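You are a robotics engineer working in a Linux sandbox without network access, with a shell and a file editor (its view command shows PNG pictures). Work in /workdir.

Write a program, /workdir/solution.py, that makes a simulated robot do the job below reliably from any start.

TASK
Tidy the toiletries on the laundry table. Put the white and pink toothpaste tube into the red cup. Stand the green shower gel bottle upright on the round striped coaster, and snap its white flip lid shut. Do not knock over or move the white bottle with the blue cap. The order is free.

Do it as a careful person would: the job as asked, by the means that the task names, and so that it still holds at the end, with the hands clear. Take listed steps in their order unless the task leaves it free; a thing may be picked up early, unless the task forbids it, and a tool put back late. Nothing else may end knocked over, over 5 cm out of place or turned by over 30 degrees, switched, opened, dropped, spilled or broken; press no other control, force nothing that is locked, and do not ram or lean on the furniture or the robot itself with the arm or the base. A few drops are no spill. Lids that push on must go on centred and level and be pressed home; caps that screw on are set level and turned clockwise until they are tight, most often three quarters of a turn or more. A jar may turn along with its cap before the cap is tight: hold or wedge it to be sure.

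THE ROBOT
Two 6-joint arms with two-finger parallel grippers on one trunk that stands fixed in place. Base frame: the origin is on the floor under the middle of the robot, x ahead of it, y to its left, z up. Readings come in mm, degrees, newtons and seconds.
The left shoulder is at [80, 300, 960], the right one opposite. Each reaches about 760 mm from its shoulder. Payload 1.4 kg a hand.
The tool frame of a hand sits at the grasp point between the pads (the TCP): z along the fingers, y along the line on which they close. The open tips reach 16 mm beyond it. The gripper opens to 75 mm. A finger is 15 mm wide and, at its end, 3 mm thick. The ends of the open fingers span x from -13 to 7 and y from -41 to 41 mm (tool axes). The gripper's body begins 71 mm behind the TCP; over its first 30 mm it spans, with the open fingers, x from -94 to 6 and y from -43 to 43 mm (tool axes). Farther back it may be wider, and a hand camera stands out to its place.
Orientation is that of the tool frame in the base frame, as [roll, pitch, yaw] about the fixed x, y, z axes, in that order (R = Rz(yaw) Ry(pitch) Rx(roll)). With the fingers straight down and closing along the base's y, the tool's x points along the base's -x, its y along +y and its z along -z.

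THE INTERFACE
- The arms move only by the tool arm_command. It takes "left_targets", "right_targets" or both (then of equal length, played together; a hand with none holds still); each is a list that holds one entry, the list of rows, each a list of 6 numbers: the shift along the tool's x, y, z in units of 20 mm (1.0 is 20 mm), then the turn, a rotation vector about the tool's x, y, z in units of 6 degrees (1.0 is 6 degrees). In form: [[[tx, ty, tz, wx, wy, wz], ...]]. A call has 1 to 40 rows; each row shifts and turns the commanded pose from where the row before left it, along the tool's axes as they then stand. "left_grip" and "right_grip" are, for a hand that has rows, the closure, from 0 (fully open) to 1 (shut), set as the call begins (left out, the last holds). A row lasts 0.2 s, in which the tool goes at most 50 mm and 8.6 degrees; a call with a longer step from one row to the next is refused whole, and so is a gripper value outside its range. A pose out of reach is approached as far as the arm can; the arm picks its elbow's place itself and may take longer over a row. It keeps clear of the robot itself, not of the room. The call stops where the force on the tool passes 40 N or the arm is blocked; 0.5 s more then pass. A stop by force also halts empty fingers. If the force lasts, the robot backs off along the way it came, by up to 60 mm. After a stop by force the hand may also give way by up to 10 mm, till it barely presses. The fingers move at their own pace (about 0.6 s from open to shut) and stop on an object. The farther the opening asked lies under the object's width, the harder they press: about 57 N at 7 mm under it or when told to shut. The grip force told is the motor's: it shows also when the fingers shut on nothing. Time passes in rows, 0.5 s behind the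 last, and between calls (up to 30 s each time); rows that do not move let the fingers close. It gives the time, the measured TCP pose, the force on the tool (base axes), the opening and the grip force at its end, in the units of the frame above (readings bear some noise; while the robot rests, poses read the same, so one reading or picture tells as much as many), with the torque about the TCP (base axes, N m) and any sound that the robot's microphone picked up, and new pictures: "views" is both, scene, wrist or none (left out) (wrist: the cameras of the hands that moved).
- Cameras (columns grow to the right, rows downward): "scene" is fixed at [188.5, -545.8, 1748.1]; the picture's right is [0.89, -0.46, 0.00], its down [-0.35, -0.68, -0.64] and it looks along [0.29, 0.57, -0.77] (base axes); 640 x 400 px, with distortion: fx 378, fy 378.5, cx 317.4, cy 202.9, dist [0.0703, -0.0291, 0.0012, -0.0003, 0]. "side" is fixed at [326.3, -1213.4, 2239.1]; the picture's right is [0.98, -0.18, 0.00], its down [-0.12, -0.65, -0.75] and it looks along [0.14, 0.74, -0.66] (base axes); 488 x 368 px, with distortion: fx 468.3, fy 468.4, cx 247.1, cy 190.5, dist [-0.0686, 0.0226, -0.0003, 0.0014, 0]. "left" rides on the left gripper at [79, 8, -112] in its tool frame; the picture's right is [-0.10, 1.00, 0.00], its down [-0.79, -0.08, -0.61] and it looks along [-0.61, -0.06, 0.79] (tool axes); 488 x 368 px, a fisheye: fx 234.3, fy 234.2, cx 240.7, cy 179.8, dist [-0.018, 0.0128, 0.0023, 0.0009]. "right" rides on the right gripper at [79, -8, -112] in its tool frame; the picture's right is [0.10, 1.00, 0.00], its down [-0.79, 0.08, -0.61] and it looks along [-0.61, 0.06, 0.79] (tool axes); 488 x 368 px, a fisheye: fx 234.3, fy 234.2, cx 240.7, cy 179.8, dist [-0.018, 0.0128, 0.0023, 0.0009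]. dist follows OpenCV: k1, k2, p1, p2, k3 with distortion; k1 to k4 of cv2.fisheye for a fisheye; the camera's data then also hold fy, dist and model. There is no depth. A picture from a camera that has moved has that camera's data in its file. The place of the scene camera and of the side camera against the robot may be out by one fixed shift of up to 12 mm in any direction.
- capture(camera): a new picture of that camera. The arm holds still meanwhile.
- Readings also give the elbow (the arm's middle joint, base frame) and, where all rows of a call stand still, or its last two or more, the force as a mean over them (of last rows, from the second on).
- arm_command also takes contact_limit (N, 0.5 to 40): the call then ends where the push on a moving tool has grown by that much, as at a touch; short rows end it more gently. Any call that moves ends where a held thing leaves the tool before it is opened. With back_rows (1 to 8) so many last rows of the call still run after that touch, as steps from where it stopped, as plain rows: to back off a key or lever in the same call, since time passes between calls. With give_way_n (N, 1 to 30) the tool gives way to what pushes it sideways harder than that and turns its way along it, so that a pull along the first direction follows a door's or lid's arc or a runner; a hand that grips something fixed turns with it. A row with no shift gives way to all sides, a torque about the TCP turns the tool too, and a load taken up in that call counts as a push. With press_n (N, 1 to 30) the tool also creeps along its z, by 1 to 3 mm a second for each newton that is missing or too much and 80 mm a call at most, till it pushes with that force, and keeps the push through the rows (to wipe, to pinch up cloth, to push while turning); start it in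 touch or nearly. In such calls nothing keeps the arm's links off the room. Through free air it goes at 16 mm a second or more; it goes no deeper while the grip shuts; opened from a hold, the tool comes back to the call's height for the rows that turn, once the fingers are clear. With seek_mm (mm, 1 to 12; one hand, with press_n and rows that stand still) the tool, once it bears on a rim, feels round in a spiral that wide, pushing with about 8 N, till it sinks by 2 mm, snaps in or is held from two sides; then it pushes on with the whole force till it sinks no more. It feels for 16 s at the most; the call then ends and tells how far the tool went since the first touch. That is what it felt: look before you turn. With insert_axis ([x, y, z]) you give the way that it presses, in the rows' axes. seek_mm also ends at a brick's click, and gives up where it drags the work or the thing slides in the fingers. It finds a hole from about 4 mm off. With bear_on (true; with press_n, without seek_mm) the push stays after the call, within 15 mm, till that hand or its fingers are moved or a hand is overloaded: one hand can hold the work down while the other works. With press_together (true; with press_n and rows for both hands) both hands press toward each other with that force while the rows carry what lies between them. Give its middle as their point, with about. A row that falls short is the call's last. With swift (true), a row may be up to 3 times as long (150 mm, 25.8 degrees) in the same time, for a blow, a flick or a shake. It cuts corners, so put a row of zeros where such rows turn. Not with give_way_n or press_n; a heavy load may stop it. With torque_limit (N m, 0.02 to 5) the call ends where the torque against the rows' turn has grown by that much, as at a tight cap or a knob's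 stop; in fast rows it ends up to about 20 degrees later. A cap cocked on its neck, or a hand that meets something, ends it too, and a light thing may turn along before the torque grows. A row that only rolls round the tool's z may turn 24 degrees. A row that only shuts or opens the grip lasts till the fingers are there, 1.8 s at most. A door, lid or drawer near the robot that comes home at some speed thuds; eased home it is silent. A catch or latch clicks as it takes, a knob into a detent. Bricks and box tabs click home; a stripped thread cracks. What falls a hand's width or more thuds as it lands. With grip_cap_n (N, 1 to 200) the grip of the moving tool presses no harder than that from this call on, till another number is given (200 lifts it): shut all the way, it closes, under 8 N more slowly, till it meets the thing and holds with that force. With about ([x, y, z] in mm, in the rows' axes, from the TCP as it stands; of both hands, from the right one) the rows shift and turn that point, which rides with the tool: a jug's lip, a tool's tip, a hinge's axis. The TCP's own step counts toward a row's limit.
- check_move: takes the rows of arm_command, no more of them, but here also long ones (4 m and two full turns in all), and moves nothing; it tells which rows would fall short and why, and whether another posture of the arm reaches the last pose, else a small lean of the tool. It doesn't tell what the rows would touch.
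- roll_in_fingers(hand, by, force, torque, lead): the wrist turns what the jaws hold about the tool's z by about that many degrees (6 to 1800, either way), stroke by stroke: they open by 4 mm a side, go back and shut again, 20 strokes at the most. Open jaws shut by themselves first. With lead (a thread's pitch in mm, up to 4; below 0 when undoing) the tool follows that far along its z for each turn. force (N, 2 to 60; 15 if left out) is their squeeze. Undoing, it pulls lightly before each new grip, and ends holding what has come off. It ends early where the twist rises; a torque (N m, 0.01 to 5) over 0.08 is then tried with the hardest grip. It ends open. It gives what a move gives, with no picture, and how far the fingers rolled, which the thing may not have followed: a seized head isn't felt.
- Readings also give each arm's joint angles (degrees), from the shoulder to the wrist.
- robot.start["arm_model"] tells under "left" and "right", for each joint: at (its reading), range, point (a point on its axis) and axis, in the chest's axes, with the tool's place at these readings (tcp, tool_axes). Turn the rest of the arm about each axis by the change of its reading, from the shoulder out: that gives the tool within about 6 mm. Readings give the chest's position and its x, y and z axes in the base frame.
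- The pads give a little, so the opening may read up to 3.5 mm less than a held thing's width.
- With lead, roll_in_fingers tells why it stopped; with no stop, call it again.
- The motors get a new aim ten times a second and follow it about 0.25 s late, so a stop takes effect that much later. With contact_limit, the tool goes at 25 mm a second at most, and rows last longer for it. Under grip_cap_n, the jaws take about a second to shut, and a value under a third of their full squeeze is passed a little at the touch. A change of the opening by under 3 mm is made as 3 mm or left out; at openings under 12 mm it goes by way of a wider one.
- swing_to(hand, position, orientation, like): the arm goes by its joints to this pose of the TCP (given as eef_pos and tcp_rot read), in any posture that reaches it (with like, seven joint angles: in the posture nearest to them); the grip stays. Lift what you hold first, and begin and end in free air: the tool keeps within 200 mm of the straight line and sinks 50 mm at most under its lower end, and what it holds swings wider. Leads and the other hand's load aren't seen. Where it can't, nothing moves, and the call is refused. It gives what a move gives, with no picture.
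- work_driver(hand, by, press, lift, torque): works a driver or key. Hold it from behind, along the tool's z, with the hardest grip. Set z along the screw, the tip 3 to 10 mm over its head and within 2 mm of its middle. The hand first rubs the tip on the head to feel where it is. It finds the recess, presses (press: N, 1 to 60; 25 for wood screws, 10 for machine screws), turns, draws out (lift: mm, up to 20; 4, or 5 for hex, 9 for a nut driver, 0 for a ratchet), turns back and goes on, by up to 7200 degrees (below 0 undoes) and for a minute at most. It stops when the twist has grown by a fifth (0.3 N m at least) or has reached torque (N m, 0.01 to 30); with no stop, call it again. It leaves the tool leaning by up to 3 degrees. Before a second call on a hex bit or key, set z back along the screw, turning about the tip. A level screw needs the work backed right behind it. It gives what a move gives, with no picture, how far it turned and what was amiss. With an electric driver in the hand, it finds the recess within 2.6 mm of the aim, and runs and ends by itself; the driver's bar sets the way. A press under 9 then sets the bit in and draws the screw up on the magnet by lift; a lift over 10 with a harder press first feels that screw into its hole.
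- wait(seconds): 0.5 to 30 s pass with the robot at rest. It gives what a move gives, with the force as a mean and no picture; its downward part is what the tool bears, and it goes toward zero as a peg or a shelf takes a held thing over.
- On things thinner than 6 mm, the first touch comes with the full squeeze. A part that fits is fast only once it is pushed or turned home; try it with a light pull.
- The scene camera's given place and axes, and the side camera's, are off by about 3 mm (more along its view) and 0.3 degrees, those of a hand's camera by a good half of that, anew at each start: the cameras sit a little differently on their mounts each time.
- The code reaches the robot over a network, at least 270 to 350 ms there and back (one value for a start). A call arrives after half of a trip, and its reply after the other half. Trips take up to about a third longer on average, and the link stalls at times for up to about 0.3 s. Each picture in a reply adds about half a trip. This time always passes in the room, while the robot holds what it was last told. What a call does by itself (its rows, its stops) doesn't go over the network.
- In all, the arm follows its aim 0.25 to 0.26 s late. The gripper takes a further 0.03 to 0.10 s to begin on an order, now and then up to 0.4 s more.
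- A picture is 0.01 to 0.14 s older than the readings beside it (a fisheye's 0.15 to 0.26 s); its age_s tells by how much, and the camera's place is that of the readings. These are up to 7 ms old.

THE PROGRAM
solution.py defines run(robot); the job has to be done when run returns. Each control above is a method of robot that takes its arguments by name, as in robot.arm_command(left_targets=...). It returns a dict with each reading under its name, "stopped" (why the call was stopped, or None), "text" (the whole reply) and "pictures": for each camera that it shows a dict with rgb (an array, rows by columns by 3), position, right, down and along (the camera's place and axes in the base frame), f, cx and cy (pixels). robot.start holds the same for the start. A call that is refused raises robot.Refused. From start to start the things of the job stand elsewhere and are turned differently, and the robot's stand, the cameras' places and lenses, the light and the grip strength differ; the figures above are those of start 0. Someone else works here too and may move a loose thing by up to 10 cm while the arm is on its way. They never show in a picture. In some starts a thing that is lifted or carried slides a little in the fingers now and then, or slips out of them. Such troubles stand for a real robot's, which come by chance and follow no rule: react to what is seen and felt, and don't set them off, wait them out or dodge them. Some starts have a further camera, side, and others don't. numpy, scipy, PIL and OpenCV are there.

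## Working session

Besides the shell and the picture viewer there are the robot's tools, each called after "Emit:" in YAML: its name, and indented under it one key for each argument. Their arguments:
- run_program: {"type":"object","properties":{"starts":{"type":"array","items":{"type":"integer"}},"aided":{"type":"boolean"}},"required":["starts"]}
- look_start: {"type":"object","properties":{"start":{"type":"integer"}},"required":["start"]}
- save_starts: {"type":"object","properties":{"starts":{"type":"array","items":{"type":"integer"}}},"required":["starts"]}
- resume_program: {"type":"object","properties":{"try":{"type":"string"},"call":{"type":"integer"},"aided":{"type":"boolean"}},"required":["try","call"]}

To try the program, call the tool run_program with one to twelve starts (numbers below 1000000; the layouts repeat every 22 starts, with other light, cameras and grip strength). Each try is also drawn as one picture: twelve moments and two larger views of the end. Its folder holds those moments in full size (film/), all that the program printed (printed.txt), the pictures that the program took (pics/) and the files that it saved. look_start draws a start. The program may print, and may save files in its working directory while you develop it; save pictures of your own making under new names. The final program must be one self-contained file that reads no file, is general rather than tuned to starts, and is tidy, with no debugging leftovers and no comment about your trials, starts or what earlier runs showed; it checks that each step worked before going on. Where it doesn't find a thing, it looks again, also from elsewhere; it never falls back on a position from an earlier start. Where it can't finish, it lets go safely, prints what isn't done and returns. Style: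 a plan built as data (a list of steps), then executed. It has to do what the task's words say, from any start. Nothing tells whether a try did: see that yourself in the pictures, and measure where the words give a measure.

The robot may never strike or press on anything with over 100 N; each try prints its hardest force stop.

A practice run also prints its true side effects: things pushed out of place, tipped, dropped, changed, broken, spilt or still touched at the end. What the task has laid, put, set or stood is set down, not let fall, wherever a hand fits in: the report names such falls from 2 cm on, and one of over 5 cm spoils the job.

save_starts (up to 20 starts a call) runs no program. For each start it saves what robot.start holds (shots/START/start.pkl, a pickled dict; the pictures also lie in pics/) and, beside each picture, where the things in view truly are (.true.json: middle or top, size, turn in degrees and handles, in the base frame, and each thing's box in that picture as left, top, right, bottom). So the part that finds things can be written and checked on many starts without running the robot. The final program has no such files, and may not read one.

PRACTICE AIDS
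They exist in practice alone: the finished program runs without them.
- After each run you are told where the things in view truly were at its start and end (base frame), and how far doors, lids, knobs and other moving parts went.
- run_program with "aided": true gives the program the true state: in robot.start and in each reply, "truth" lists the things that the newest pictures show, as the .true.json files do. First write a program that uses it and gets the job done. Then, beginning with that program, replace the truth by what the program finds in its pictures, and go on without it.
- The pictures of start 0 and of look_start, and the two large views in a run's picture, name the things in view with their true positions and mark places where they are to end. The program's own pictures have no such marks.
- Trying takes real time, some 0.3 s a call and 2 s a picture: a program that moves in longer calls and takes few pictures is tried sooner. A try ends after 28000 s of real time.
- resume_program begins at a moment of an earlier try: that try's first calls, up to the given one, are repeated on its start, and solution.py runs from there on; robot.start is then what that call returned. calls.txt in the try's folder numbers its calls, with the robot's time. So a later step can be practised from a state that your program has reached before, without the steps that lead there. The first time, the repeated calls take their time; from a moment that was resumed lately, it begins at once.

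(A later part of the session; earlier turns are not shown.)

```bash
cd /workdir; cat src/5_world.py src/6_ways.py
```

```text
# ---------------------------------------------------------------- what is where

STANDS = spread(40, 40, 0.5, 0.3, 0.3, 40)      # how freely a thing that rests is first fitted
LOOSE = spread(25, 25, 6, 10, 10, 25)           # the same for one that lies or leans
SET_DOWN = spread(6, 6, 1, 0.7, 0.7, 8)
HELD = spread(6, 6, 8, 5, 5, 8)
WANDER = spread(1, 1, 0, 0, 0, 1.5)             # doubt added to a resting thing at each look
ARM_REST = spread(1.6, 1.6, 1.6, 0.4, 0.4, 0.4)    # error of a hand that joint offsets don't explain
SEARCH_GRID = np.stack(np.meshgrid(np.arange(280, 1020, 6.0), np.arange(-640, 560, 6.0), [0.0]), -1)[:, :, 0]


class FixedCamera:
    def __init__(self, name, picture):
        self.name, self.pose, self.mount = name, told_pose(picture), pose()


class World:
    """A Kalman filter over the poses of the things and fixed cameras and the arms' joint offsets."""

    def __init__(self, robot):
        self.robot = robot
        self.arms = {side: Arm(robot, side) for side in BASES}
        self.things = {name: Thing(name) for name in KINDS}
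        self.cameras = [FixedCamera(name, picture) for name, picture in robot.start["pictures"].items()
                        if name not in BASES]
        nodes = [*self.cameras, *self.arms.values(), *self.things.values()]
        sizes = [9 if isinstance(node, Arm) else 6 for node in nodes]
        self.slot = dict(zip(nodes, np.split(np.arange(sum(sizes)), np.cumsum(sizes))))
        self.doubt = np.eye(sum(sizes))
        self.moved = np.zeros(sum(sizes))       # how far the present look has shifted the estimates
        for camera in self.cameras:
            self.forget(camera, spread(3.5, 3.5, 3.5, 0.35, 0.35, 0.35))
        for one, other in itertools.product(self.cameras, repeat=2):
            self.doubt[self.slot[one][:3], self.slot[other][:3]] += 6.0 ** 2
        for arm in self.arms.values():
            self.doubt[np.ix_(self.slot[arm], self.slot[arm])] = arm.first_doubt()
        self.views = {}

    def forget(self, node, variances):
        k = self.slot[node]
        self.doubt[k, :] = self.doubt[:, k] = self.moved[k] = 0
        self.doubt[k, k] = variances

    @property
    def known(self):
        return [thing for thing in self.things.values() if thing.pose is not None]

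    def holder(self, thing):
        return next((arm for arm in self.arms.values() if arm.held is thing), None)

    def release(self, arm):
        """Notes that the hand no longer holds its thing, which then rests on what is under it."""
        thing, arm.held, cup = arm.held, None, self.things["cup"]
        thing.pose = arm.pose @ arm.grip
        if thing.lean > 10 or cup.pose is not None and np.hypot(*(thing.place - cup.place)[:2]) < 45:
            self.forget(thing, HELD)
        else:
            yaw = turn("z", bearing(thing.pose[:3, 0]))
            thing.pose = self.supported(thing, pose([*thing.place[:2], TABLE], yaw))
            self.forget(thing, SET_DOWN)
        return thing

    def drop_denied(self):
        for thing in self.known:
            if thing.seen < 0:
                thing.pose = None

    def look(self, *arms, pictures=None):
        """Takes in new pictures from the fixed cameras and from the hands of these arms."""
        sources = {**{camera.name: camera for camera in self.cameras}, **{arm.side: arm for arm in arms}}
        pictures = pictures or {name: self.robot.capture(camera=name)["pictures"][name] for name in sources}
        for arm in arms:
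            arm.reading = told_pose(pictures[arm.side]) @ inverse(arm.mount)
        self.views = {source: View(pictures[name], source.pose @ source.mount,
                                   [arm for arm in self.arms.values() if arm is not source])
                      for name, source in sources.items()}

        for thing in self.known:
            arm = self.holder(thing)
            if arm:
                thing.pose = arm.pose @ arm.grip
                self.forget(thing, HELD)
            else:
                self.doubt[self.slot[thing], self.slot[thing]] += WANDER
        for arm in arms:
            if self.doubt[self.slot[arm][5], self.slot[arm][5]] > (2 * RAD) ** 2:
                self.align(arm)
        self.fuse((8, 6, 4, 3))
        for thing in [*self.things.values(), *(t for t in self.things.values() if t.pose is None)]:
            if (thing.pose is None or self.holder(thing) or self.verdict(thing) < 1) and self.search(thing):
                self.fuse((6, 4, 3))
        self.doubt, self.moved = self.fuse((3,)), 0 * self.moved
        for thing in self.known:
            thing.seen = self.verdict(thing)
            arm = self.holder(thing)
            if arm:
                arm.grip = inverse(arm.pose) @ thing.pose
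        bottle = self.things["bottle"]
        if bottle.pose is not None and (bottle.lid is None or bottle.seen > 0 and bottle.lid != 0):
            self.read_lid(bottle)

    def match(self, thing, only=None):
        return sum(view.match(thing, self.known, only) for view in self.views.values())

    def merit(self, thing, only=None):
        """How much more speaks for the thing's pose than against it, in pixels of outline."""
        good, due = self.match(thing, only)
        return good - 0.45 * due

    def verdict(self, thing):
        """1 if the pictures bear out the thing's pose, -1 if they deny it, 0 if they leave it open."""
        good, due = self.match(thing)
        right, area = sum(view.colour_match(thing, self.known) for view in self.views.values())
        if good > 0.5 * due + 8:
            return int(right > 0.45 * area - 5)
        return -1 if good < 0.25 * due - 8 or right < 0.2 * area - 10 else 0

    def fit(self, thing, start, freedom, reaches):
        """Fits the thing alone, from this pose; gives its merit there."""
        thing.pose = start
        for reach in reaches:
            H, g = np.diag(1 / freedom), -difference(thing.pose, start) / freedom
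            for view in self.views.values():
                more_H, more_g = edge_equations(view, thing, self.known, reach)
                H, g = H + more_H[:6, :6], g + more_g[:6]
            thing.pose = nudged(thing.pose, np.linalg.solve(H, g))
        return self.merit(thing)

    def search(self, thing):
        """Searches for a better pose of the thing, near the old one first; tells whether it found one."""
        before, best = thing.pose, None
        least = -np.inf if before is None else self.merit(thing) + 18
        postures = [] if self.holder(thing) else list(thing.postures())
        lying = self.table_guesses(thing, postures[1:], LOOSE)
        for guesses in (list(self.near_guesses(thing)), self.table_guesses(thing, postures[:1], STANDS),
                        itertools.islice(lying, 14), self.cup_guesses(thing, range(0, 180, 30)),
                        lying if before is None else []):
            for start, freedom in guesses:
                merit = self.fit(thing, start, freedom, (12, 8, 5, 4, 3))
                if before is not None:
                    merit -= np.linalg.norm(thing.place - before[:3, 3]) / 12
                if merit > least and self.verdict(thing) > 0:
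                    least, best = merit, (thing.pose, freedom, self.match(thing))
            if best and best[2][0] > 0.75 * best[2][1] + 10:
                break
        thing.pose = best[0] if best else before
        if best:
            self.forget(thing, best[1])
        return bool(best)

    def near_guesses(self, thing):
        """Poses into which the thing may have slid or swung in the hand, or settled in the cup."""
        arm = self.holder(thing)
        if arm:
            sure = self.verdict(thing) > 0
            for slide, swing in itertools.product(range(0, 49, 12), range(-96, 97, 12)):
                if abs(swing) <= (12 if sure else 36 if slide else 96):
                    yield arm.pose @ pose(axes=turn("y", swing)) @ backed(arm.grip, slide), HELD
        elif thing.pose is not None:
            yield from self.cup_guesses(thing, [bearing(thing.pose[:3, 1]) - 90])

    def cup_guesses(self, thing, yaws):
        """Poses in which the tube, so turned, may stand or lean in the cup."""
        cup, leans = self.things["cup"], [(0, 0), *((toward, 16) for toward in range(0, 360, 60))]
        if thing.name == "tube" and cup.pose is not None and not self.holder(thing):
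            for yaw, (toward, lean) in itertools.product(yaws, leans):
                foot = turn("z", toward) @ [-lean / 2, 0, 5 + lean / 4]
                yield pose(cup.place + foot, turn("zyz", [yaw - toward, lean, toward])), HELD

    def table_guesses(self, thing, groups, freedom):
        """Poses from these groups, at the places where the thing's colours fit the pictures, best first."""
        peaks = []
        for group in groups:
            scores = [sum(weight * view.read(view.blurred[colour],
                                             view.pixels(SEARCH_GRID + apply(group[0], spot)))
                          for *spot, colour, weight in thing.kind["clues"]).clip(0)
                      for view in self.views.values()]
            score = 0.6 * np.max(scores, 0) + 0.4 * np.mean(scores, 0)
            for _ in range(4 if len(groups) == 1 else 2):
                at = np.unravel_index(score.argmax(), score.shape)
                peaks.append((score[at], SEARCH_GRID[at], group))
                score[np.linalg.norm(SEARCH_GRID - SEARCH_GRID[at], axis=-1) < 45] = 0
        peaks.sort(key=lambda peak: -peak[0])
        for value, place, group in peaks:
            if value > max(0.15, 0.45 * peaks[0][0]):
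                yield from ((self.supported(thing, shifted(T, place)), freedom) for T in group)

    def supported(self, thing, T):
        """A pose on the table, raised if the coaster is under it."""
        coaster = self.things["coaster"]
        if thing is coaster or coaster.pose is None or np.hypot(*(T[:2, 3] - coaster.place[:2])) > 45:
            return T
        return shifted(T, COASTER_TOP * UP)

    def align(self, arm):
        """Roughly finds the joint offsets of an arm whose camera may still be degrees off."""
        view, freedom, tried = self.views[arm], spread(8, 8, 8, 4, 4, 4), []
        told = view.pose
        for x, y in ((0, 0), (4, 0), (-4, 0), (0, 4), (0, -4)):
            view.pose = told @ pose(axes=turn("xy", [x, y]))
            for reach in (24, 20, 14, 10, 6, 4, 3):
                H, g = np.diag(1 / freedom), -difference(view.pose, told) / freedom
                for thing in self.known:
                    more_H, more_g = edge_equations(view, thing, self.known, reach)
                    H, g = H + more_H[6:, 6:], g + more_g[6:]
                view.pose = nudged(view.pose, np.linalg.solve(H, g))
            tried.append((sum(view.match(thing, self.known)[0] for thing in self.known), view.pose))
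        view.pose = max(tried, key=lambda t: t[0])[1]

    def fuse(self, reaches):
        """Fits all poses and offsets to the views together; gives the doubt that is then left."""
        size = len(self.doubt)
        arms = [source for source in self.views if isinstance(source, Arm)]
        slot = {**self.slot, **{view: self.slot[source] for source, view in self.views.items()},
                **{self.views[arm]: size + 6 * i + np.arange(6) for i, arm in enumerate(arms)}}
        prior = np.linalg.inv(self.doubt)
        for reach in reaches:
            H, g = np.zeros((size + 6 * len(arms),) * 2), np.zeros(size + 6 * len(arms))
            H[:size, :size], g[:size] = prior, -prior @ self.moved
            for view, thing in itertools.product(self.views.values(), self.known):
                k = np.r_[slot[thing], slot[view]]
                more_H, more_g = edge_equations(view, thing, self.known, reach)
                H[np.ix_(k, k)] += more_H
                g[k] += more_g
            for arm in arms:
                view, (points, axes, tool) = self.views[arm], arm.model()
                k = np.r_[slot[arm], slot[view]]
                slope = np.c_[np.r_[np.cross(axes, view.eye - points).T, axes.T], np.eye(6, 3), -np.eye(6)]
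                H[np.ix_(k, k)] += slope.T @ (slope / ARM_REST[:, None])
                g[k] += slope.T @ (difference(view.pose, tool @ arm.mount) / ARM_REST)
            step = np.linalg.solve(H, g)
            self.moved += step[:size]
            for node in [*self.cameras, *self.known, *self.views.values()]:
                node.pose = nudged(node.pose, step[slot[node]])
            for arm in self.arms.values():
                arm.errors = arm.errors + step[slot[arm]]
        for arm in arms:
            arm.rest = difference(self.views[arm].pose @ inverse(arm.mount), arm.model()[2])
        return np.linalg.inv(H)[:size, :size]

    def read_lid(self, bottle):
        """Finds on which side the lid is hinged and how far it is open."""
        first, tried = bottle.pose, []
        for flip in (0, 180):
            bottle.pose = first @ pose(axes=turn("z", flip))
            labels = self.merit(bottle, SHAPES["gel"])
            for bottle.lid in range(5, 125, 5):
                tried.append((labels + self.merit(bottle, SHAPES["lid"]), bottle.pose, bottle.lid))
        _, bottle.pose, bottle.lid = max(tried, key=lambda t: t[0])


# ---------------------------------------------------------------- finding a way

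class Room:
    """Tells how clear a pose is and finds ways between poses."""

    def __init__(self, world):
        self.world, self.random = world, np.random.default_rng(1)
        self.first_places = {}
        self.note_table()

    def note_table(self):
        """Takes the corners of the table's part in use from where the things were first seen."""
        self.first_places = {**{thing: thing.place for thing in self.world.known}, **self.first_places}
        places = np.array([*self.first_places.values()]).reshape(-1, 3)
        self.low, self.high = places.min(0, initial=1000), places.max(0, initial=-1000)

    def free(self, spots, thing):
        """Which of these spots lie on the table, well clear of all but this thing."""
        inside = ((spots > self.low - 12) & (spots < self.high + 12))[..., :2].all(-1)
        gaps = [other.distance(spots) for other in self.world.known if other is not thing]
        return inside & (np.min(gaps, 0) > 50)

    def furniture(self, points):
        """Distance to the zones beside, behind and above the work."""
        x, y, z = np.moveaxis(points, -1, 0)
        ends = [apply(thing.pose, z * UP)[1] for thing in self.world.known for z in (0, 160)
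                if not self.world.holder(thing)]
        left = max(420, self.high[1] + 130, max(ends, default=0) + 90)
        right = min(-385, self.low[1] - 115, min(ends, default=0) - 90)
        return np.min([left - y, 890 - x,
                       np.maximum.reduce([y - right, 340 - x, z - 1180]),
                       np.maximum.reduce([left - 100 - y, 240 - x, 1285 - z]),
                       np.maximum(690 - x, 1285 - z)], 0)

    def clearance(self, arm, tools, opening, load=None, ignore=None, underway=False):
        """For poses of the tool: how far the arm and its load (thing, grip) keep from all else.

        Underway, the other arm counts where it is. At work it will be at home, and the
        fingertips may come close to the table.
        """
        middles, radii = arm.balls(tools, opening)
        if load is not None:
            ignore, grip = load
            skin = placed(tools, apply(grip, ignore.skin()))
            middles = np.concatenate([middles, skin], -2)
            radii = np.r_[radii, np.zeros(skin.shape[-2])]
        coaster = self.world.things["coaster"]
        ground = middles[..., 2] - TABLE + 5
        if coaster.pose is not None:
            ground = np.minimum(ground, coaster.distance(middles))
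        if not underway:
            ground[..., :4] += 25
        gaps = [thing.distance(middles) for thing in self.world.known if thing not in (ignore, coaster)]
        other = next(other for other in self.world.arms.values() if other is not arm)
        centres, sizes = other.balls(other.pose if underway else other.home, FULLY_OPEN)
        gaps.append((cdist(middles.reshape(-1, 3), centres) - sizes - 10).min(1).reshape(ground.shape))
        return (np.min([ground, self.furniture(middles), *gaps], 0) - radii).min(-1)

    def stopovers(self, arm, start, goal):
        """Poses that a way from start to goal might pass through; a load stays over the table."""
        ends, count, draw = np.array([start, goal]), 60, self.random.uniform
        near = [shifted(backed(ends, back), up * UP) for back in (0, 60) for up in (0, 40, 110)][1:]
        line = between(start, goal, 5, 2)
        some = line[self.random.integers(len(line), size=count)]
        places = some[:, :3, 3] + draw([-130, -130, 0], [60, 130, 0], (count, 3))
        places[:, 2] += 230 * draw(0, 1, count) ** 2
        heading = bearing(places - arm.base) + draw(-35, 35, count)
        if arm.held is None:
            axes = pointing(heading, draw(10, 70, count))
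        else:
            axes = turn("z", (heading - bearing(some[:, :3, 1]) + 90)[:, None]) @ some[:, :3, :3]
        poses = np.concatenate([*near, pose(places, axes)])
        nearest = -np.inf if arm.held is None else min(self.low[0], *ends[:, 0, 3]) - 15
        return poses[(np.hypot(*(poses[:, :2, 3] - arm.base[:2]).T) > 170) & (poses[:, 0, 3] > nearest)]

    def way(self, arm, goal, opening):
        """Poses that lead the tool to the goal, as clear of everything as can be had."""
        ends, load = np.array([arm.pose, goal]), arm.held and (arm.held, arm.grip)

        def spare(poses):
            return (self.clearance(arm, poses, opening, load, underway=True),
                    arm.leeway(poses, arm.weight))

        def passable(poses, margin):
            (gap, leeway), away = spare(poses), effort(poses[:, None], ends)
            return ((gap > (end_gaps - 2 + 0.2 * away).min(1, initial=margin))
                    & (leeway > (end_leeway - 0.5 + 0.03 * away).min(1, initial=2)))

        end_gaps, end_leeway = spare(ends)
        for margin in (28, 28, 18, 18, 10, 10):
            nodes = self.stopovers(arm, *ends)
            nodes = np.concatenate([ends, nodes[passable(nodes, margin)]])
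            height = np.maximum(nodes[:, 2, 3] - ends[:, 2, 3].min(), 0) * (load is not None)
            cost = effort(nodes[:, None], nodes) * (1 + np.add.outer(height, height) / 150) + 30
            path = cheapest_path(cost, lambda a, b: passable(between(*nodes[[a, b]], 12, 4), margin).all())
            if path:
                return list(nodes[path])
        raise Trouble(f"no clear way for the {arm.side} arm")


def cheapest_path(cost, is_open):
    """The nodes after node 0, up to node 1, on the cheapest path whose legs are all open."""
    shut, opened = 1e6, set()
    while True:
        total, onward = dijkstra(cost, indices=1, return_predecessors=True)
        if total[0] >= shut:
            return None
        path = [0]
        while path[-1] != 1:
            path.append(onward[path[-1]])
        for a, b in sorted(set(zip(path, path[1:])) - opened):
            if not is_open(a, b):
                cost[a, b] = cost[b, a] = shut
                break
            opened.add((a, b))
        else:
            return path[1:]
```

```bash
cd /workdir; cat src/7_choices.py
```

```text
# ---------------------------------------------------------------- where to grip, where to let go

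Aims = namedtuple("Aims", "final entry cost")           # poses of a thing; it comes in by entry
Carry = namedtuple("Carry", "cost arm grasp")
Release = namedtuple("Release", "cost final entry")     # poses of the tool
STAND_OFF = 65.0                                        # the hand comes and goes straight this far
HOVER = 25.0
RAKE_LIFT = 45.0                                        # from this high the fingers go behind a lying thing
NEAR = 14.0                                             # a pose this near needs no new look
HANDY = np.array([470.0, 0, TABLE])                     # both hands can turn every way near here
FOLDED = 20                                             # a lid open no wider can be pressed from above
LID_FRONT = np.array([0, -12, 187.5])                   # where the fingers meet the folded lid
YAWS = pose(axes=turn("z", np.arange(0, 360, 10)[:, None]))


def aims_at(arm, places, options):
    """Aims for an upright thing, turned any way, at or under these places.

    An option is (lean, shift, depth, rise, price): leaning and shifted toward the arm, to spare
    its reach, the foot ends depth under the place and comes in from rise over it.
    """
    places = np.reshape(places, (-1, 3))
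    ahead, aims = pose(places, turn("z", bearing(places - arm.base)[:, None]))[:, None], []
    for lean, shift, depth, rise, price in options:
        T = (ahead @ pose([-shift, 0, 0], turn("y", -lean)) @ YAWS).reshape(-1, 4, 4)
        aims.append((backed(T, depth), backed(T, -rise), np.full(len(T), float(price))))
    return Aims(*map(np.concatenate, zip(*aims)))


def on_coaster(room, arm, thing):
    return aims_at(arm, room.world.things["coaster"].place + COASTER_TOP * UP,
                   [(0, 0, 0, HOVER, 0), (0, 9, 0, HOVER, 15), (4, 9, 0, HOVER, 30)])


def in_cup(room, arm, thing):
    return aims_at(arm, room.world.things["cup"].place + CUP_RIM * UP,
                   [(0, 0, 81, 42, 0), (8, 5, 81, 42, 4), (15, 10, 80, 42, 10), (15, 10, 80, 24, 25),
                    (22, 12, 71, 25, 37), (0, 0, 68, 35, 30), (30, 12, 60, 28, 60)])


def right_below(room, arm, thing):
    spot = np.r_[thing.place[:2], TABLE]
    rise = np.clip(thing.place[2] - TABLE, 8, HOVER)
    free = room.free(spot, thing) or np.linalg.norm(spot - thing.taken_from) < 20
    return aims_at(arm, spot, [(0, 0, 0, rise, 0 if free else np.inf)])


def handy_spots(room, thing):
    x, y = grid(np.arange(room.low[0], room.high[0], 35), np.arange(room.low[1], room.high[1], 35))
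    spots = np.stack([x, y, TABLE + 0 * x], -1)
    spots = spots[room.free(spots, thing) & (np.linalg.norm(spots - thing.place, axis=1) > 20)]
    return spots[np.linalg.norm(spots - HANDY, axis=1).argsort()[:60]]


def stood_handy(room, arm, thing):
    aims = aims_at(arm, handy_spots(room, thing), [(0, 0, 0, HOVER, 0)])
    return aims._replace(cost=np.linalg.norm(aims.final[:, :3, 3] - HANDY, axis=1) / 10)


def laid_handy(room, arm, thing):
    """Aims for laying the thing down with its top toward the robot, so that a hand can stand it up."""
    axis, spots = np.outer([0, 80, 160], UP), handy_spots(room, thing)
    lying = max(list(thing.postures())[1], key=lambda T: T[2, :3] @ thing.pose[2, :3])
    turned = YAWS @ shifted(lying, -apply(lying, axis[1]) * [1, 1, 0])
    final = shifted(turned, (spots - TABLE * UP)[:, None]).reshape(-1, 4, 4)
    final = final[room.free(placed(final, axis), thing).all(1)]
    middle, top = placed(final, axis)[:, 1], final[:, :3, 2]
    cost = np.linalg.norm(middle - HANDY, axis=1) / 5 + 60 * (1 + (top * unit(middle - arm.base)).sum(1))
    return Aims(final, shifted(final, HOVER * UP), cost)


def standing_grasps(thing):
    """Poses of the tool in which its fingers can shut on the thing, and what speaks against each."""
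    heights, deeper = ((158,), 8) if thing.name == "bottle" else ((112, 124), 0)
    heading, dip, height = grid(np.arange(0, 360, 10.0), np.arange(0, 65, 7.5), heights)
    tools = backed(pose(apply(thing.pose, np.outer(height, UP)), pointing(heading, dip)), -deeper)
    askew = np.degrees(np.arccos(np.clip(abs(tools[:, :3, 1] @ thing.pose[:3, 1]), 0, 1)))
    if thing.name == "bottle":
        return tools, 12 * ramp(askew, 35, 10) + abs(dip - 25) / 5
    by_faces, by_edges = askew < 36, askew > 78
    cost = np.where(by_faces, askew / 2, 150 - askew) + abs(dip - 25) / 5 + (height - 112) / 4
    return tools[by_faces | by_edges], cost[by_faces | by_edges]


def palm_gap(thing, tools):
    return (thing.distance(placed(tools, HAND_BALLS[:, :3])) - HAND_BALLS[:, 3]).min(1)


def lying_grasps(room, thing):
    """The same for a thing that lies, with the open tips just touching the table.

    Fingers that come askew turn the thing into line as they shut.
    """
    height, flip, slant, tilt, askew = grid(thing.kind["lying_grips"], (0, 180), range(-60, 61, 10),
                                            range(-24, 25, 6), range(-28, 29, 14))
    spot = apply(thing.pose, np.outer(height, UP))
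    axes = pointing(bearing(thing.pose[:3, 2]) + askew, 90) @ turn("zyx", np.c_[flip, slant, tilt])
    tips, coaster = placed(pose(spot, axes), OPEN_TIPS), room.world.things["coaster"]
    ground = TABLE + (0 if coaster.pose is None else COASTER_TOP * (coaster.distance(tips) < 8))
    back = np.maximum((ground - 0.5 - tips[..., 2]).max(1), 0) / -axes[:, 2, 2]
    tools = backed(pose(spot, axes), back[:, None])
    wide, deep = SHAPES[thing.kind["parts"][0]].half(height)
    bite = (spot[:, 2] - placed(tools, OPEN_TIPS * [1, 0, 1])[..., 2].min(1)
            - (wide - deep) * abs(np.sin(tilt * RAD)))
    palm = palm_gap(thing, tools)
    cost = abs(slant) / 10 + abs(tilt) / 2 + abs(askew) / 3 + 30 * ramp(bite, 13, 5) + 20 * ramp(palm, 15, 0)
    good = (bite > 5) & (palm > 1)
    return tools[good], cost[good]


def tightness(leeway, gap):
    """What speaks against poses that leave little leeway or clearance."""
    return np.where((leeway > 1.5) & (gap > 6),
                    25 * ramp(leeway, 15, 0) ** 2 + 40 * ramp(gap, 35, 5) ** 2, np.inf)


def detour(start, poses):
    """What speaks against going to these poses rather than staying at the start."""
    way = effort(start, poses)
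    return way / 25 + 5 * ramp(way, NEAR, 2 * NEAR)


def best_release(room, arm, thing, grip, aims, start, limit=np.inf):
    """The best way to bring the thing, so held, to one of the aims, or None."""
    final, entry, best = aims.final @ inverse(grip), aims.entry @ inverse(grip), None
    ways = np.array([final, entry, backed(final, STAND_OFF)])
    leeway = arm.leeway(ways, np.array([0, thing.kind["weight"], 0])[:, None, None]).min(0)
    cost = aims.cost + detour(start, entry)
    at_least = cost + tightness(leeway, np.inf)
    for k in np.array_split(at_least.argsort()[:150], 6):
        k = k[at_least[k] < limit]
        if len(k):
            gap = np.minimum(room.clearance(arm, ways[:, k], 60, ignore=thing).min(0),
                             room.clearance(arm, shifted(entry[k], 30 * UP), 0, (thing, grip)))
            total = cost[k] + tightness(leeway[k], gap)
            if total.min() < limit:
                limit, n = total.min(), k[total.argmin()]
                best = Release(limit, final[n], entry[n])
    return best


def best_carry(room, thing, goal):
    """The best arm and grasp with which to bring the thing to its goal, or None."""
    best, limit = None, np.inf
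    tools, own_cost = lying_grasps(room, thing) if thing.lies else standing_grasps(thing)
    ways = np.array([tools, shifted(tools, HOVER * UP), backed(tools, STAND_OFF)])
    for arm in room.world.arms.values():
        leeway = arm.leeway(ways, np.array([0, thing.kind["weight"], 0])[:, None, None]).min(0)
        k, aims = np.flatnonzero(leeway > 0), goal(room, arm, thing)
        if not len(k) or not len(aims.cost):
            continue
        gap = room.clearance(arm, ways[:, k], FULLY_OPEN, ignore=thing).min(0)
        cost = own_cost[k] + tightness(leeway[k], gap) + detour(arm.pose, ways[2, k])
        for grasp, so_far in zip(tools[k[cost.argsort()]], np.sort(cost)):
            if so_far >= limit:
                break
            grip = inverse(grasp) @ thing.pose
            release = best_release(room, arm, thing, grip, aims, grasp, limit - so_far)
            if release:
                limit = so_far + release.cost
                best = Carry(limit, arm, grasp)
    return best


def lid_arc(bottle, axes, angles):
    """Poses of the tool whose fingertips lie on the outside of the lid at these angles."""
    tips = apply(bottle.pose, [HINGE + turn("x", -angle) @ [0, -29, 7.4] for angle in angles])
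    return pose(tips[:, None] - axes @ FINGERTIP, axes)


def cheapest(options):
    """The arm and the pose of least cost, from options of the form (arm, poses, costs)."""
    options = [option for option in options if np.isfinite(option[2]).any()]
    if not options:
        raise OutOfReach("no arm reaches it")
    arm, poses, cost = min(options, key=lambda option: option[2].min())
    return arm, poses[cost.argmin()]


def hoist_arc(thing, low, high):
    """Poses of the tool from low to high that swing a lying thing's top up about its foot."""
    arc, foot = between(low, high, np.inf, np.inf, least=24), np.r_[thing.place[:2], TABLE]
    radius = np.linspace(*np.linalg.norm([low[:3, 3] - foot, high[:3, 3] - foot], axis=1), len(arc))
    return pose(foot + radius[:, None] * unit(arc[:, :3, 3] - foot), arc[:, :3, :3])


def hoists(room, thing):
    """For each arm: pairs of poses, to grip a lying thing's top and to hold it upright, and their costs."""
    low, own_cost = lying_grasps(room, thing)
    ways = np.array([low, backed(low, STAND_OFF)])
    high = pose([*thing.place[:2], TABLE + thing.kind["lying_grips"][0]],
                pointing(*grid(np.arange(0, 360, 15), (15, 30, 45, 60))))
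    twist = np.degrees(np.arccos(np.clip(low[:, :3, 1] @ high[:, :3, 1].T, -1, 1)))
    for arm in room.world.arms.values():
        gap = room.clearance(arm, ways, FULLY_OPEN, ignore=thing).min(0)
        grip = own_cost + tightness(arm.leeway(ways).min(0), gap) + detour(arm.pose, ways[1])
        hold = tightness(arm.leeway(shifted(high, HOVER * UP), thing.kind["weight"]),
                         room.clearance(arm, high, 50, ignore=thing))
        cost = grip[:, None] + hold + np.where(twist < 80, twist / 3, np.inf)
        i, j = np.unravel_index(cost.argsort(None)[:100], cost.shape)
        arcs = np.array([hoist_arc(thing, *pair)[3::4] for pair in zip(low[i], high[j])])
        passing = tightness(arm.leeway(arcs).min(1), room.clearance(arm, arcs, 50, ignore=thing).min(1))
        yield arm, np.stack([low[i], high[j]], 1), cost[i, j] + passing / 2


def dragged(thing, height, strokes):
    """Poses of a lying thing after its point at this height is led along level strokes.

    It trails behind that point, held back where most of its weight bears on the table.
    """
    spot, lever = apply(thing.pose, height * UP), height - thing.kind["middle"] - 10
    lag = (bearing(strokes) - bearing(thing.pose[:3, 2]) + 180) % 360 - 180
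    fading = np.exp(-np.linalg.norm(strokes, axis=1) * lever / (lever ** 2 + 40 ** 2))
    swing = lag - 2 * np.arctan(np.tan(lag * RAD / 2) * fading) / RAD
    return pose(spot + strokes, turn("z", swing[:, None])) @ shifted(thing.pose, -spot)


def rakes(room, thing):
    """Strokes of the shut fingers that draw a lying thing nearer or into the open, and their costs.

    A stroke is the tool's first pose, its last pose, and the thing's pose after it.
    """
    aside, dip, roll, side, askew, length = grid(range(-60, 61, 15), (23, 30, 37, 45, 60, 75),
                                                 range(-80, 81, 40), (-1, 1), range(-50, 51, 25), (35, 70))
    for arm, height in itertools.product(room.world.arms.values(), (12, 35, 60, 90, 120)):
        spot, (wide, deep) = apply(thing.pose, height * UP), SHAPES[thing.kind["parts"][0]].half(height)
        axes = pointing(bearing(spot - arm.base) + aside, dip) @ turn("z", roll[:, None])
        out = side[:, None] * unit(np.cross(axes[:, :, 2], thing.pose[:3, 2]))
        radius = np.hypot(wide * (out @ thing.pose[:3, 0]), deep * (out @ thing.pose[:3, 1]))
        touch = pose(spot + (radius + 9)[:, None] * out - axes @ FINGER_MIDDLE, axes)
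        touch = backed(touch, np.maximum((TABLE + 6 - touch[:, 2, 3]) / np.sin(dip * RAD) + 16, 0)[:, None])
        strokes = turn("z", (bearing(-out) + askew)[:, None])[:, :, 0] * length[:, None]
        ways = np.array([shifted(touch, 12 * unit(out * [1, 1, 0])), shifted(touch, strokes - 3 * UP)])
        ways = np.concatenate([ways, shifted(ways, RAKE_LIFT * UP)])
        leeway = arm.leeway(ways).min(0)
        k = np.flatnonzero((out[:, 2] > -0.1) & (out[:, 2] < 0.9) & (leeway > 1.5))
        if not len(k):
            continue
        ways, after = ways[:, k], np.array([dragged(thing, height, part * strokes[k]) for part in (0.5, 1)])
        skins = placed(after, thing.skin())
        gaps = np.min([other.distance(skins) for other in room.world.known if other is not thing], (0, -1))
        gap = np.minimum(room.clearance(arm, ways, 0, ignore=thing).min(0), palm_gap(thing, ways[0]))
        middle = skins[1].mean(1)
        cost = (np.linalg.norm(middle - HANDY, axis=1) + 60 * ramp(gaps[1], 40, 0) + abs(askew[k]) / 4
                + 40 * ramp(out[k, 2], 0.6, 0.9) + tightness(leeway[k], gap) / 2 + detour(arm.pose, ways[2]))
        good = (gaps.min(0) > -4) & (middle[:, 0] > room.low[0])
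        yield arm, np.stack([*ways[:2], after[1]], 1), np.where(good, cost, np.inf)


def folds(room, bottle):
    """For each arm: poses behind the open lid from which to fold it down, and their costs."""
    aside, dip = grid(np.arange(-60, 61, 10.0), np.arange(15, 61, 5.0))
    for arm in room.world.arms.values():
        axes = pointing(bearing(bottle.place - arm.base) + aside, dip)
        low, high = lid_arc(bottle, axes, [0, bottle.lid])
        start = shifted(high, 35 * bottle.pose[:3, :3] @ turn("x", -bottle.lid) @ UP)
        ways = np.array([low, high, start, shifted(high, HOVER * UP)])
        tight = tightness(arm.leeway(ways).min(0), room.clearance(arm, ways, 0, ignore=bottle).min(0))
        yield arm, start, tight + abs(dip - 30) / 5 + detour(arm.pose, start)


def presses(room, bottle):
    """For each arm: poses in which the shut fingers lie flat on the lid's front rim, and their costs.

    The wrist can press hardest with the hand turned far aside.
    """
    for arm in room.world.arms.values():
        heading = bearing(bottle.place - arm.base) + np.arange(-65, 66, 2.5)
        from_hinge = -np.cos((heading - bearing(bottle.pose[:3, 1])) * RAD)
        axes = pointing(heading, 1 + 4 * from_hinge)
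        touch = pose(apply(bottle.pose, LID_FRONT) - axes @ FINGER_FLANK, axes)
        ways = np.array([touch, shifted(touch, HOVER * UP)])
        leeway = np.minimum(arm.leeway(ways).min(0), arm.leeway(touch, -30) + 2)
        tight = tightness(leeway, room.clearance(arm, ways, 0, ignore=bottle).min(0))
        strength = MOST_WIND_UP / abs(levers(arm.side, touch, FINGER_FLANK) / STIFFNESS).max(-1)
        yield arm, touch, (tight + detour(arm.pose, ways[1])) / 5 - strength + 2 * from_hinge
```

```bash
cd /workdir; cat src/8_work.py src/9_plan.py
```

```text
# ---------------------------------------------------------------- doing the work

LOOKOUTS = [(20, 350, 50), (40, 430, 45), (25, 465, 45)]        # inward heading, reach and dip of a hand
LAST_LEG = 110.0                                # this far from its goal, the hand stops for a look
EMPTY = 1.5                                     # fingers that are less open hold nothing
LIGHT_SQUEEZE = 7.0                             # lets the bottle swing between the fingers
SHOVES = (26.0, 30.0, 34.0, 38.0)               # for a lid that a steady press hasn't shut
LOOSENED = 18.0                                 # a thing that has slid this far is gripped anew


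class Worker:
    def __init__(self, robot):
        self.world = World(robot)
        self.room = Room(self.world)
        self.arms = list(self.world.arms.values())
        self.bottle, self.tube, self.cup, self.coaster = (
            self.world.things[name] for name in ("bottle", "tube", "cup", "coaster"))
        self.withdrawn = False                  # both hands are at home and have looked from there
        self.lid_clicked = False
        self.shoves = iter((None, *SHOVES))

    # ------------------------------------------------------------ going and looking

    def travel(self, arm, goal, opening=None, short_by=0.0):
        self.withdrawn = False
        way = [arm.pose, *self.room.way(arm, goal, arm.opening if opening is None else opening)]
        poses = np.concatenate([between(a, b, 10, 3) for a, b in zip(way, way[1:])])
        left = np.r_[np.cumsum(effort(poses[:0:-1], poses[-2::-1]))[::-1], 0]
        stride = 2 if arm.held else 3
        poses = poses[left >= short_by] if left[0] > 1.6 * short_by else poses
        arm.move(poses[::-stride][::-1], stride=40, opening=opening)
        arm.anchor()

    def park(self, arm):
        if effort(arm.pose, arm.home) > 40:
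            self.travel(arm, arm.home)

    def feel(self, arm):
        """Makes sure that the hand still has what it took."""
        arm.play([], still=3)
        if arm.opening < EMPTY:
            raise Trouble(f"the {self.world.release(arm).name} has slipped out of the fingers")

    def look(self, arm, *things):
        """Looks from where the arm is; these things must not be gone."""
        if arm.held:
            self.feel(arm)
        self.world.look(arm)
        if arm.held and arm.held.seen < 1:
            self.feel(arm)
        for thing in things:
            if thing.seen < 0:
                raise Trouble(f"the {thing.name} is no longer where it was")

    def approach(self, choose, things, opening=None):
        """Goes to the pose that choose names and looks from there, until the choice stays the same."""
        for visit in range(10):
            arm, ready, choice = choose()
            if visit and effort(arm.pose, ready) < NEAR:
                arm.settle(ready)
                return arm, choice
            for other in self.arms:
                if other is not arm:
                    self.park(other)
            self.travel(arm, ready, opening, LAST_LEG)
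            self.look(arm, *things)
        raise Trouble("the things don't keep still")

    def survey(self):
        """Draws both hands back and looks at everything."""
        if not self.world.known:
            self.world.look()
            self.room.note_table()
        for arm in self.arms:
            self.park(arm)
        self.world.look(*self.arms)
        self.world.drop_denied()
        self.room.note_table()
        self.withdrawn = True

    def find(self):
        """Surveys the table and, while a thing is missing, looks for it from elsewhere."""
        self.survey()
        for arm, (inward, reach, dip) in itertools.product(self.arms, LOOKOUTS):
            heading = -inward * np.sign(arm.base[1])
            lookout = pose(arm.base + turn("z", heading) @ [reach, 0, 200], pointing(heading, dip))
            if not self.all_found() and self.room.clearance(arm, lookout[None], FULLY_OPEN)[0] > 15:
                with suppress(Trouble):
                    self.park(next(other for other in self.arms if other is not arm))
                    self.travel(arm, lookout)
                    self.world.look(arm)
                    self.room.note_table()

    def recover(self):
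        """After trouble: looks at what has happened, and again with the hands drawn back."""
        for arm in self.arms:
            if effort(arm.pose, arm.home) > 40:
                arm.send([])
                self.world.look(arm)
                try:
                    self.park(arm)
                except Trouble:
                    arm.send([shifted(backed(arm.pose, 40), 20 * UP)], stride=10)
        with suppress(Trouble):
            self.survey()

    # ------------------------------------------------------------ the lid

    def note_click(self, arm):
        if arm.clicked:
            self.lid_clicked, self.bottle.lid = True, 0

    def fold_lid(self):
        def choose():
            arm, start = cheapest(folds(self.room, self.bottle))
            return arm, start, start[None, :3, :3]

        arm, axes = self.approach(choose, [self.bottle], opening=0)
        if self.bottle.lid > FOLDED:
            arc = lid_arc(self.bottle, axes, np.arange(self.bottle.lid, 9, -10))[:, 0]
            arm.clicked = False
            arm.move(arc, stride=6)
            arm.settle(arc[-1], within=3)
            self.note_click(arm)
            arm.move([shifted(arc[-1], HOVER * UP)], stride=10)
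            self.look(arm, self.bottle)

    def press_lid(self):
        def choose():
            if self.bottle.lid > FOLDED or self.bottle.lies:
                raise Trouble("the lid isn't ready to be pressed")
            arm, touch = cheapest(presses(self.room, self.bottle))
            return arm, shifted(touch, HOVER * UP), touch

        arm, touch = self.approach(choose, [self.bottle], opening=0)
        arm.clicked = False
        arm.move([shifted(touch, 8 * UP)], stride=8)
        arm.settle(shifted(touch, 8 * UP))
        arm.move([touch], stride=4)
        shove = next(self.shoves, SHOVES[-1])
        for force in np.arange(3, 12 if shove else 36, 2.5):
            stopped = arm.send([touch], lift=-force, still=2)
            off = arm.pose[:3, 3] - touch[:3, 3]
            if stopped or arm.clicked or np.hypot(*off[:2]) > 10 or off[2] < -12 - force * 0.6:
                break
        else:
            if shove:
                arm.shove(touch, shove)
        self.note_click(arm)
        arm.move([touch])
        arm.move([shifted(touch, HOVER * UP)], stride=10)
        self.look(arm, self.bottle)

    # ------------------------------------------------------------ carrying

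    def grasp(self, arm, thing, grasp, squeeze):
        """Goes straight in from the stand-off and shuts the fingers on the thing."""
        arm.move([backed(grasp, 25)], stride=12)
        arm.settle(backed(grasp, 25), within=3)
        arm.move([grasp], stride=8)
        arm.settle(grasp)
        arm.fingers(0, grip_cap_n=squeeze)
        if arm.opening < EMPTY:
            arm.fingers(FULLY_OPEN)
            arm.move([backed(grasp, STAND_OFF)], stride=10)
            raise Trouble(f"the fingers missed the {thing.name}")
        if thing.lies:                          # the fingers have turned it into line
            askew = (bearing(thing.pose[:3, 2]) - bearing(arm.pose[:3, 1])) % 180 - 90
            pinch = arm.pose[:3, 3]
            thing.pose = pose(pinch, turn("z", -askew)) @ shifted(thing.pose, -pinch)
        arm.held, arm.grip, thing.taken_from = thing, inverse(arm.pose) @ thing.pose, thing.place

    def needs_hoisting(self, thing):
        return thing is self.bottle and thing.lies

    def take_up(self, thing, goals):
        """Grips the thing firmly, so that it can be brought to the first goal that allows it."""
        def choose():
            for goal in goals:
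                carry = not self.needs_hoisting(thing) and best_carry(self.room, thing, goal)
                if carry:
                    return carry.arm, backed(carry.grasp, STAND_OFF), carry.grasp
            raise OutOfReach(f"no arm can take the {thing.name}")

        arm, grasp = self.approach(choose, [thing], opening=FULLY_OPEN)
        self.grasp(arm, thing, grasp, thing.kind["squeeze"])
        arm.send([shifted(arm.pose, HOVER * UP)], stride=6)
        return arm

    def hoist(self, thing):
        """Lifts the lying bottle by its top, held so lightly that it swings upright."""
        def choose():
            if not thing.lies:
                raise Trouble(f"the {thing.name} isn't lying after all")
            arm, (low, high) = cheapest(hoists(self.room, thing))
            return arm, backed(low, STAND_OFF), (low, high)

        arm, (low, high) = self.approach(choose, [thing], opening=FULLY_OPEN)
        self.grasp(arm, thing, low, LIGHT_SQUEEZE)
        arc = hoist_arc(thing, low, high)
        yaw = bearing(high[:3, 1]) - bearing(arm.grip[1, :3])
        arm.grip = inverse(high) @ pose([*thing.place[:2], TABLE], turn("z", yaw))
        for piece in np.array_split(arc, 3):
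            arm.send(piece, lift=arm.weight / 2)
            self.feel(arm)
        arm.fingers(0, grip_cap_n=thing.kind["squeeze"])
        arm.send([shifted(high, HOVER * UP)], stride=6)
        return arm

    def rake(self, thing):
        """Draws a lying thing along the table with the shut fingers."""
        def choose():
            if not thing.lies:
                raise Trouble(f"the {thing.name} isn't lying after all")
            arm, stroke = cheapest(rakes(self.room, thing))
            return arm, shifted(stroke[0], RAKE_LIFT * UP), stroke

        arm, (first, last, after) = self.approach(choose, [thing], opening=0)
        arm.move([first], stride=8)
        arm.settle(first, within=3)
        arm.send([last], stride=6)
        thing.pose = after
        self.world.forget(thing, LOOSE)
        arm.move([shifted(arm.pose, RAKE_LIFT * UP)], stride=10)
        self.world.look(arm)
        self.survey()

    def set_down(self, arm, goals, target):
        """Brings the held thing to the first of the goals that its grip allows."""
        thing = arm.held

        def choose():
            for goal in goals:
                aims = goal(self.room, arm, thing)
                release = len(aims.cost) and best_release(self.room, arm, thing, arm.grip, aims, arm.pose)
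                if release:
                    return arm, release.entry, release
            raise Trouble(f"the {thing.name} can't be put down as it is held")

        _, release = self.approach(choose, target)
        almost = shifted(release.final, 8 * UP)
        try:
            arm.move([almost], stride=8)
        except Trouble:
            arm.send([release.entry], stride=8)
            raise
        arm.settle(almost, within=3)
        arm.send([shifted(release.final, -2 * UP)], lift=0, stride=4, still=2)
        self.let_go(arm)

    def let_go(self, arm):
        arm.send([], lift=0, trim=np.zeros(6))
        arm.fingers(min(arm.opening + 40, FULLY_OPEN))
        self.world.release(arm)
        arm.move([backed(shifted(arm.pose, 4 * UP), STAND_OFF)], stride=10)
        self.world.look(arm)

    def carry(self, thing, goal, *target):
        """Carries the thing to its goal or, failing that, to where it can be taken up better."""
        goals = [goal, stood_handy, laid_handy] if thing.lies else [goal, stood_handy]
        try:
            arm = self.hoist(thing) if self.needs_hoisting(thing) else self.take_up(thing, goals)
        except OutOfReach:
            if not thing.lies:
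                raise
            return self.rake(thing)
        held_at = inverse(arm.grip)[:3, 3]
        for attempt in range(6):
            try:
                self.look(arm)
                slid = np.linalg.norm(inverse(arm.grip)[:3, 3] - held_at)
                if attempt < 4:
                    return self.set_down(arm, ([right_below] if slid > LOOSENED else []) + goals, target)
                return self.set_down(arm, [right_below, stood_handy], [])
            except Trouble as trouble:
                if arm.held is None:
                    raise
                print(f"while carrying the {thing.name}: {trouble}")
        height = apply(arm.pose @ arm.grip, thing.skin())[:, 2].min() - TABLE
        arm.send([shifted(arm.pose, -height * UP)], stride=4)
        self.let_go(arm)

    # ------------------------------------------------------------ checks

    def knows(self, names):
        return all(self.world.things[name].pose is not None for name in names)

    def all_found(self):
        return self.knows(KINDS)

    def bottle_on_coaster(self):
        foot = apply(inverse(self.coaster.pose), self.bottle.place)
        return self.bottle.seen >= 0 and self.bottle.lean < 6 and np.hypot(*foot[:2]) < 20

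    def tube_in_cup(self):
        foot = apply(inverse(self.cup.pose), self.tube.place)
        return self.tube.seen >= 0 and not self.tube.lies and np.hypot(*foot[:2]) < 35 and foot[2] < 50


# ---------------------------------------------------------------- the plan

Step = namedtuple("Step", "goal needs tries do done")

PLAN = [
    Step("find the things", [], 4, Worker.find, Worker.all_found),
    Step("have the gel bottle upright for its lid", ["bottle"], 6,
         lambda w: w.carry(w.bottle, stood_handy), lambda w: w.lid_clicked or not w.bottle.lies),
    Step("fold the flip lid down", ["bottle"], 5, Worker.fold_lid, lambda w: w.bottle.lid <= FOLDED),
    Step("snap the flip lid shut", ["bottle"], 6, Worker.press_lid, lambda w: w.lid_clicked),
    Step("stand the gel bottle on the coaster", ["bottle", "coaster"], 14,
         lambda w: w.carry(w.bottle, on_coaster, w.coaster), Worker.bottle_on_coaster),
    Step("put the toothpaste tube into the cup", ["tube", "cup"], 14,
         lambda w: w.carry(w.tube, in_cup, w.cup), Worker.tube_in_cup),
    Step("draw the hands back and look over the work", [], 6, Worker.survey, lambda w: w.withdrawn),
]


def run(robot):
    worker, tried = Worker(robot), Counter()

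    def is_done(step):
        return worker.knows(step.needs) and step.done(worker)

    def is_due(step):
        return worker.knows(step.needs) and tried[step.goal] < step.tries and not is_done(step)

    while step := next(filter(is_due, PLAN), None):
        tried[step.goal] += 1
        try:
            step.do(worker)
        except (Trouble, robot.Refused) as trouble:
            print(f"{step.goal}: {trouble}")
            worker.recover()
    left = [step.goal for step in PLAN if not is_done(step)]
    print("Not done: " + "; ".join(left) if left else "All done.")
```

```bash
cd /workdir; for i in $(seq 1 50); do [ -f /tmp/bash_jobs.1000/740525438069/rc ] && break; sleep 10; done; cat /tmp/r_new.txt; cat /tmp/bash_jobs.1000/740525438069/stderr
```

```text
ns/031_start81 19  | cup 6 3 -0 | cle 4 3 -0 | bot 3 2 -1 l1/0 | coa 6 2 0 | tub -3 5 -1 l17/0 | lid 0/-0.0
ns/031_start84 23  | cup -2 -2 0 | cle -2 -2 -0 | bot -2 -3 -1 l0/0 | coa -1 -2 0 | tub -2 -2 5 l7/0 | lid 0/-0.0
s/032_start100 17  | cup 1 -2 -0 | cle 1 -2 -0 | bot 0 -2 -1 l0/0 | coa 2 -1 0 | tub -11 -10 -3 l12/0 | lid 0/-0.0
s/032_start104 0  | cup 5 2 -0 | cle LOST | bot 6 -1 -0 l0/0 | coa 6 1 0 | tub 5 3 0 l0/0 | lid 70/70.0
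ns/032_start86 0  | cup 5 5 -0 | cle 6 9 0 | bot 4 6 -0 l0/0 | coa LOST | tub 5 5 0 l0/0 | lid 75/70.0
ns/032_start91 0  | cup 7 8 -0 | cle 8 10 0 | bot 6 9 -0 l0/0 | coa LOST | tub 7 7 0 l0/0 | lid 70/70.0
ns/032_start92 0  | cup -6 5 -0 | cle -5 8 0 | bot -8 6 -0 l0/0 | coa -8 7 0 | tub LOST | lid 70/70.0
ns/032_start92 18  | cup 3 1 -0 | cle 5 1 -0 | bot 5 1 -1 l0/0 | coa 5 1 0 | tub? -9 -7 -5 l20/0 | lid 0/-0.0
ns/035_start85 15  | cup 1 2 -0 | cle 0 1 -0 | bot 0 -0 -1 l0/0 | coa 0 1 1 | tub! -44 -11 71 l0/96 | lid 0/-0.0
ns/035_start85 16  | cup 1 1 -0 | cle 0 1 -0 | bot 0 0 -1 l0/0 | coa 1 1 1 | tub 3 11 2 l94/96 | lid 0/-0.0
ns/035_start85 17  | cup 1 1 -0 | cle 0 1 -0 | bot 0 -0 -1 l0/0 | coa 0 1 1 | tub 2 8 3 l94/96 | lid 0/-0.0
ns/035_start85 18  | cup 1 1 -0 | cle 0 1 -0 | bot -0 -0 -1 l0/0 | coa 0 0 1 | tub 1 7 3 l94/96 | lid 0/-0.0
ns/035_start85 25  | cup 1 2 -0 | cle -0 1 -0 | bot 0 -0 -1 l0/0 | coa 0 0 1 | tub 5 4 -7 l71/78 | lid 0/-0.0
ns/035_start85 26  | cup 1 2 -0 | cle -0 1 -0 | bot 0 -0 -1 l0/0 | coa 0 0 1 | tub? 8 -1 7 l31/40 | lid 0/-0.0
ns/035_start85 27  | cup 1 2 -0 | cle -0 1 -0 | bot 0 0 -1 l0/0 | coa? 0 -0 1 | tub? 9 5 7 l2/10 | lid 0/-0.0
ns/035_start85 28  | cup 1 2 -0 | cle 0 1 -0 | bot 0 0 -1 l0/0 | coa? 0 -0 1 | tub? 7 -1 -16 l1/10 | lid 0/-0.0
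698 open: {'cup': 10, 'cleaner': 11, 'bottle': 7, 'coaster': 86, 'tube': 6} worst mean 1.34

real	12m56.887s
user	24m56.414s
sys	0m5.720s
```

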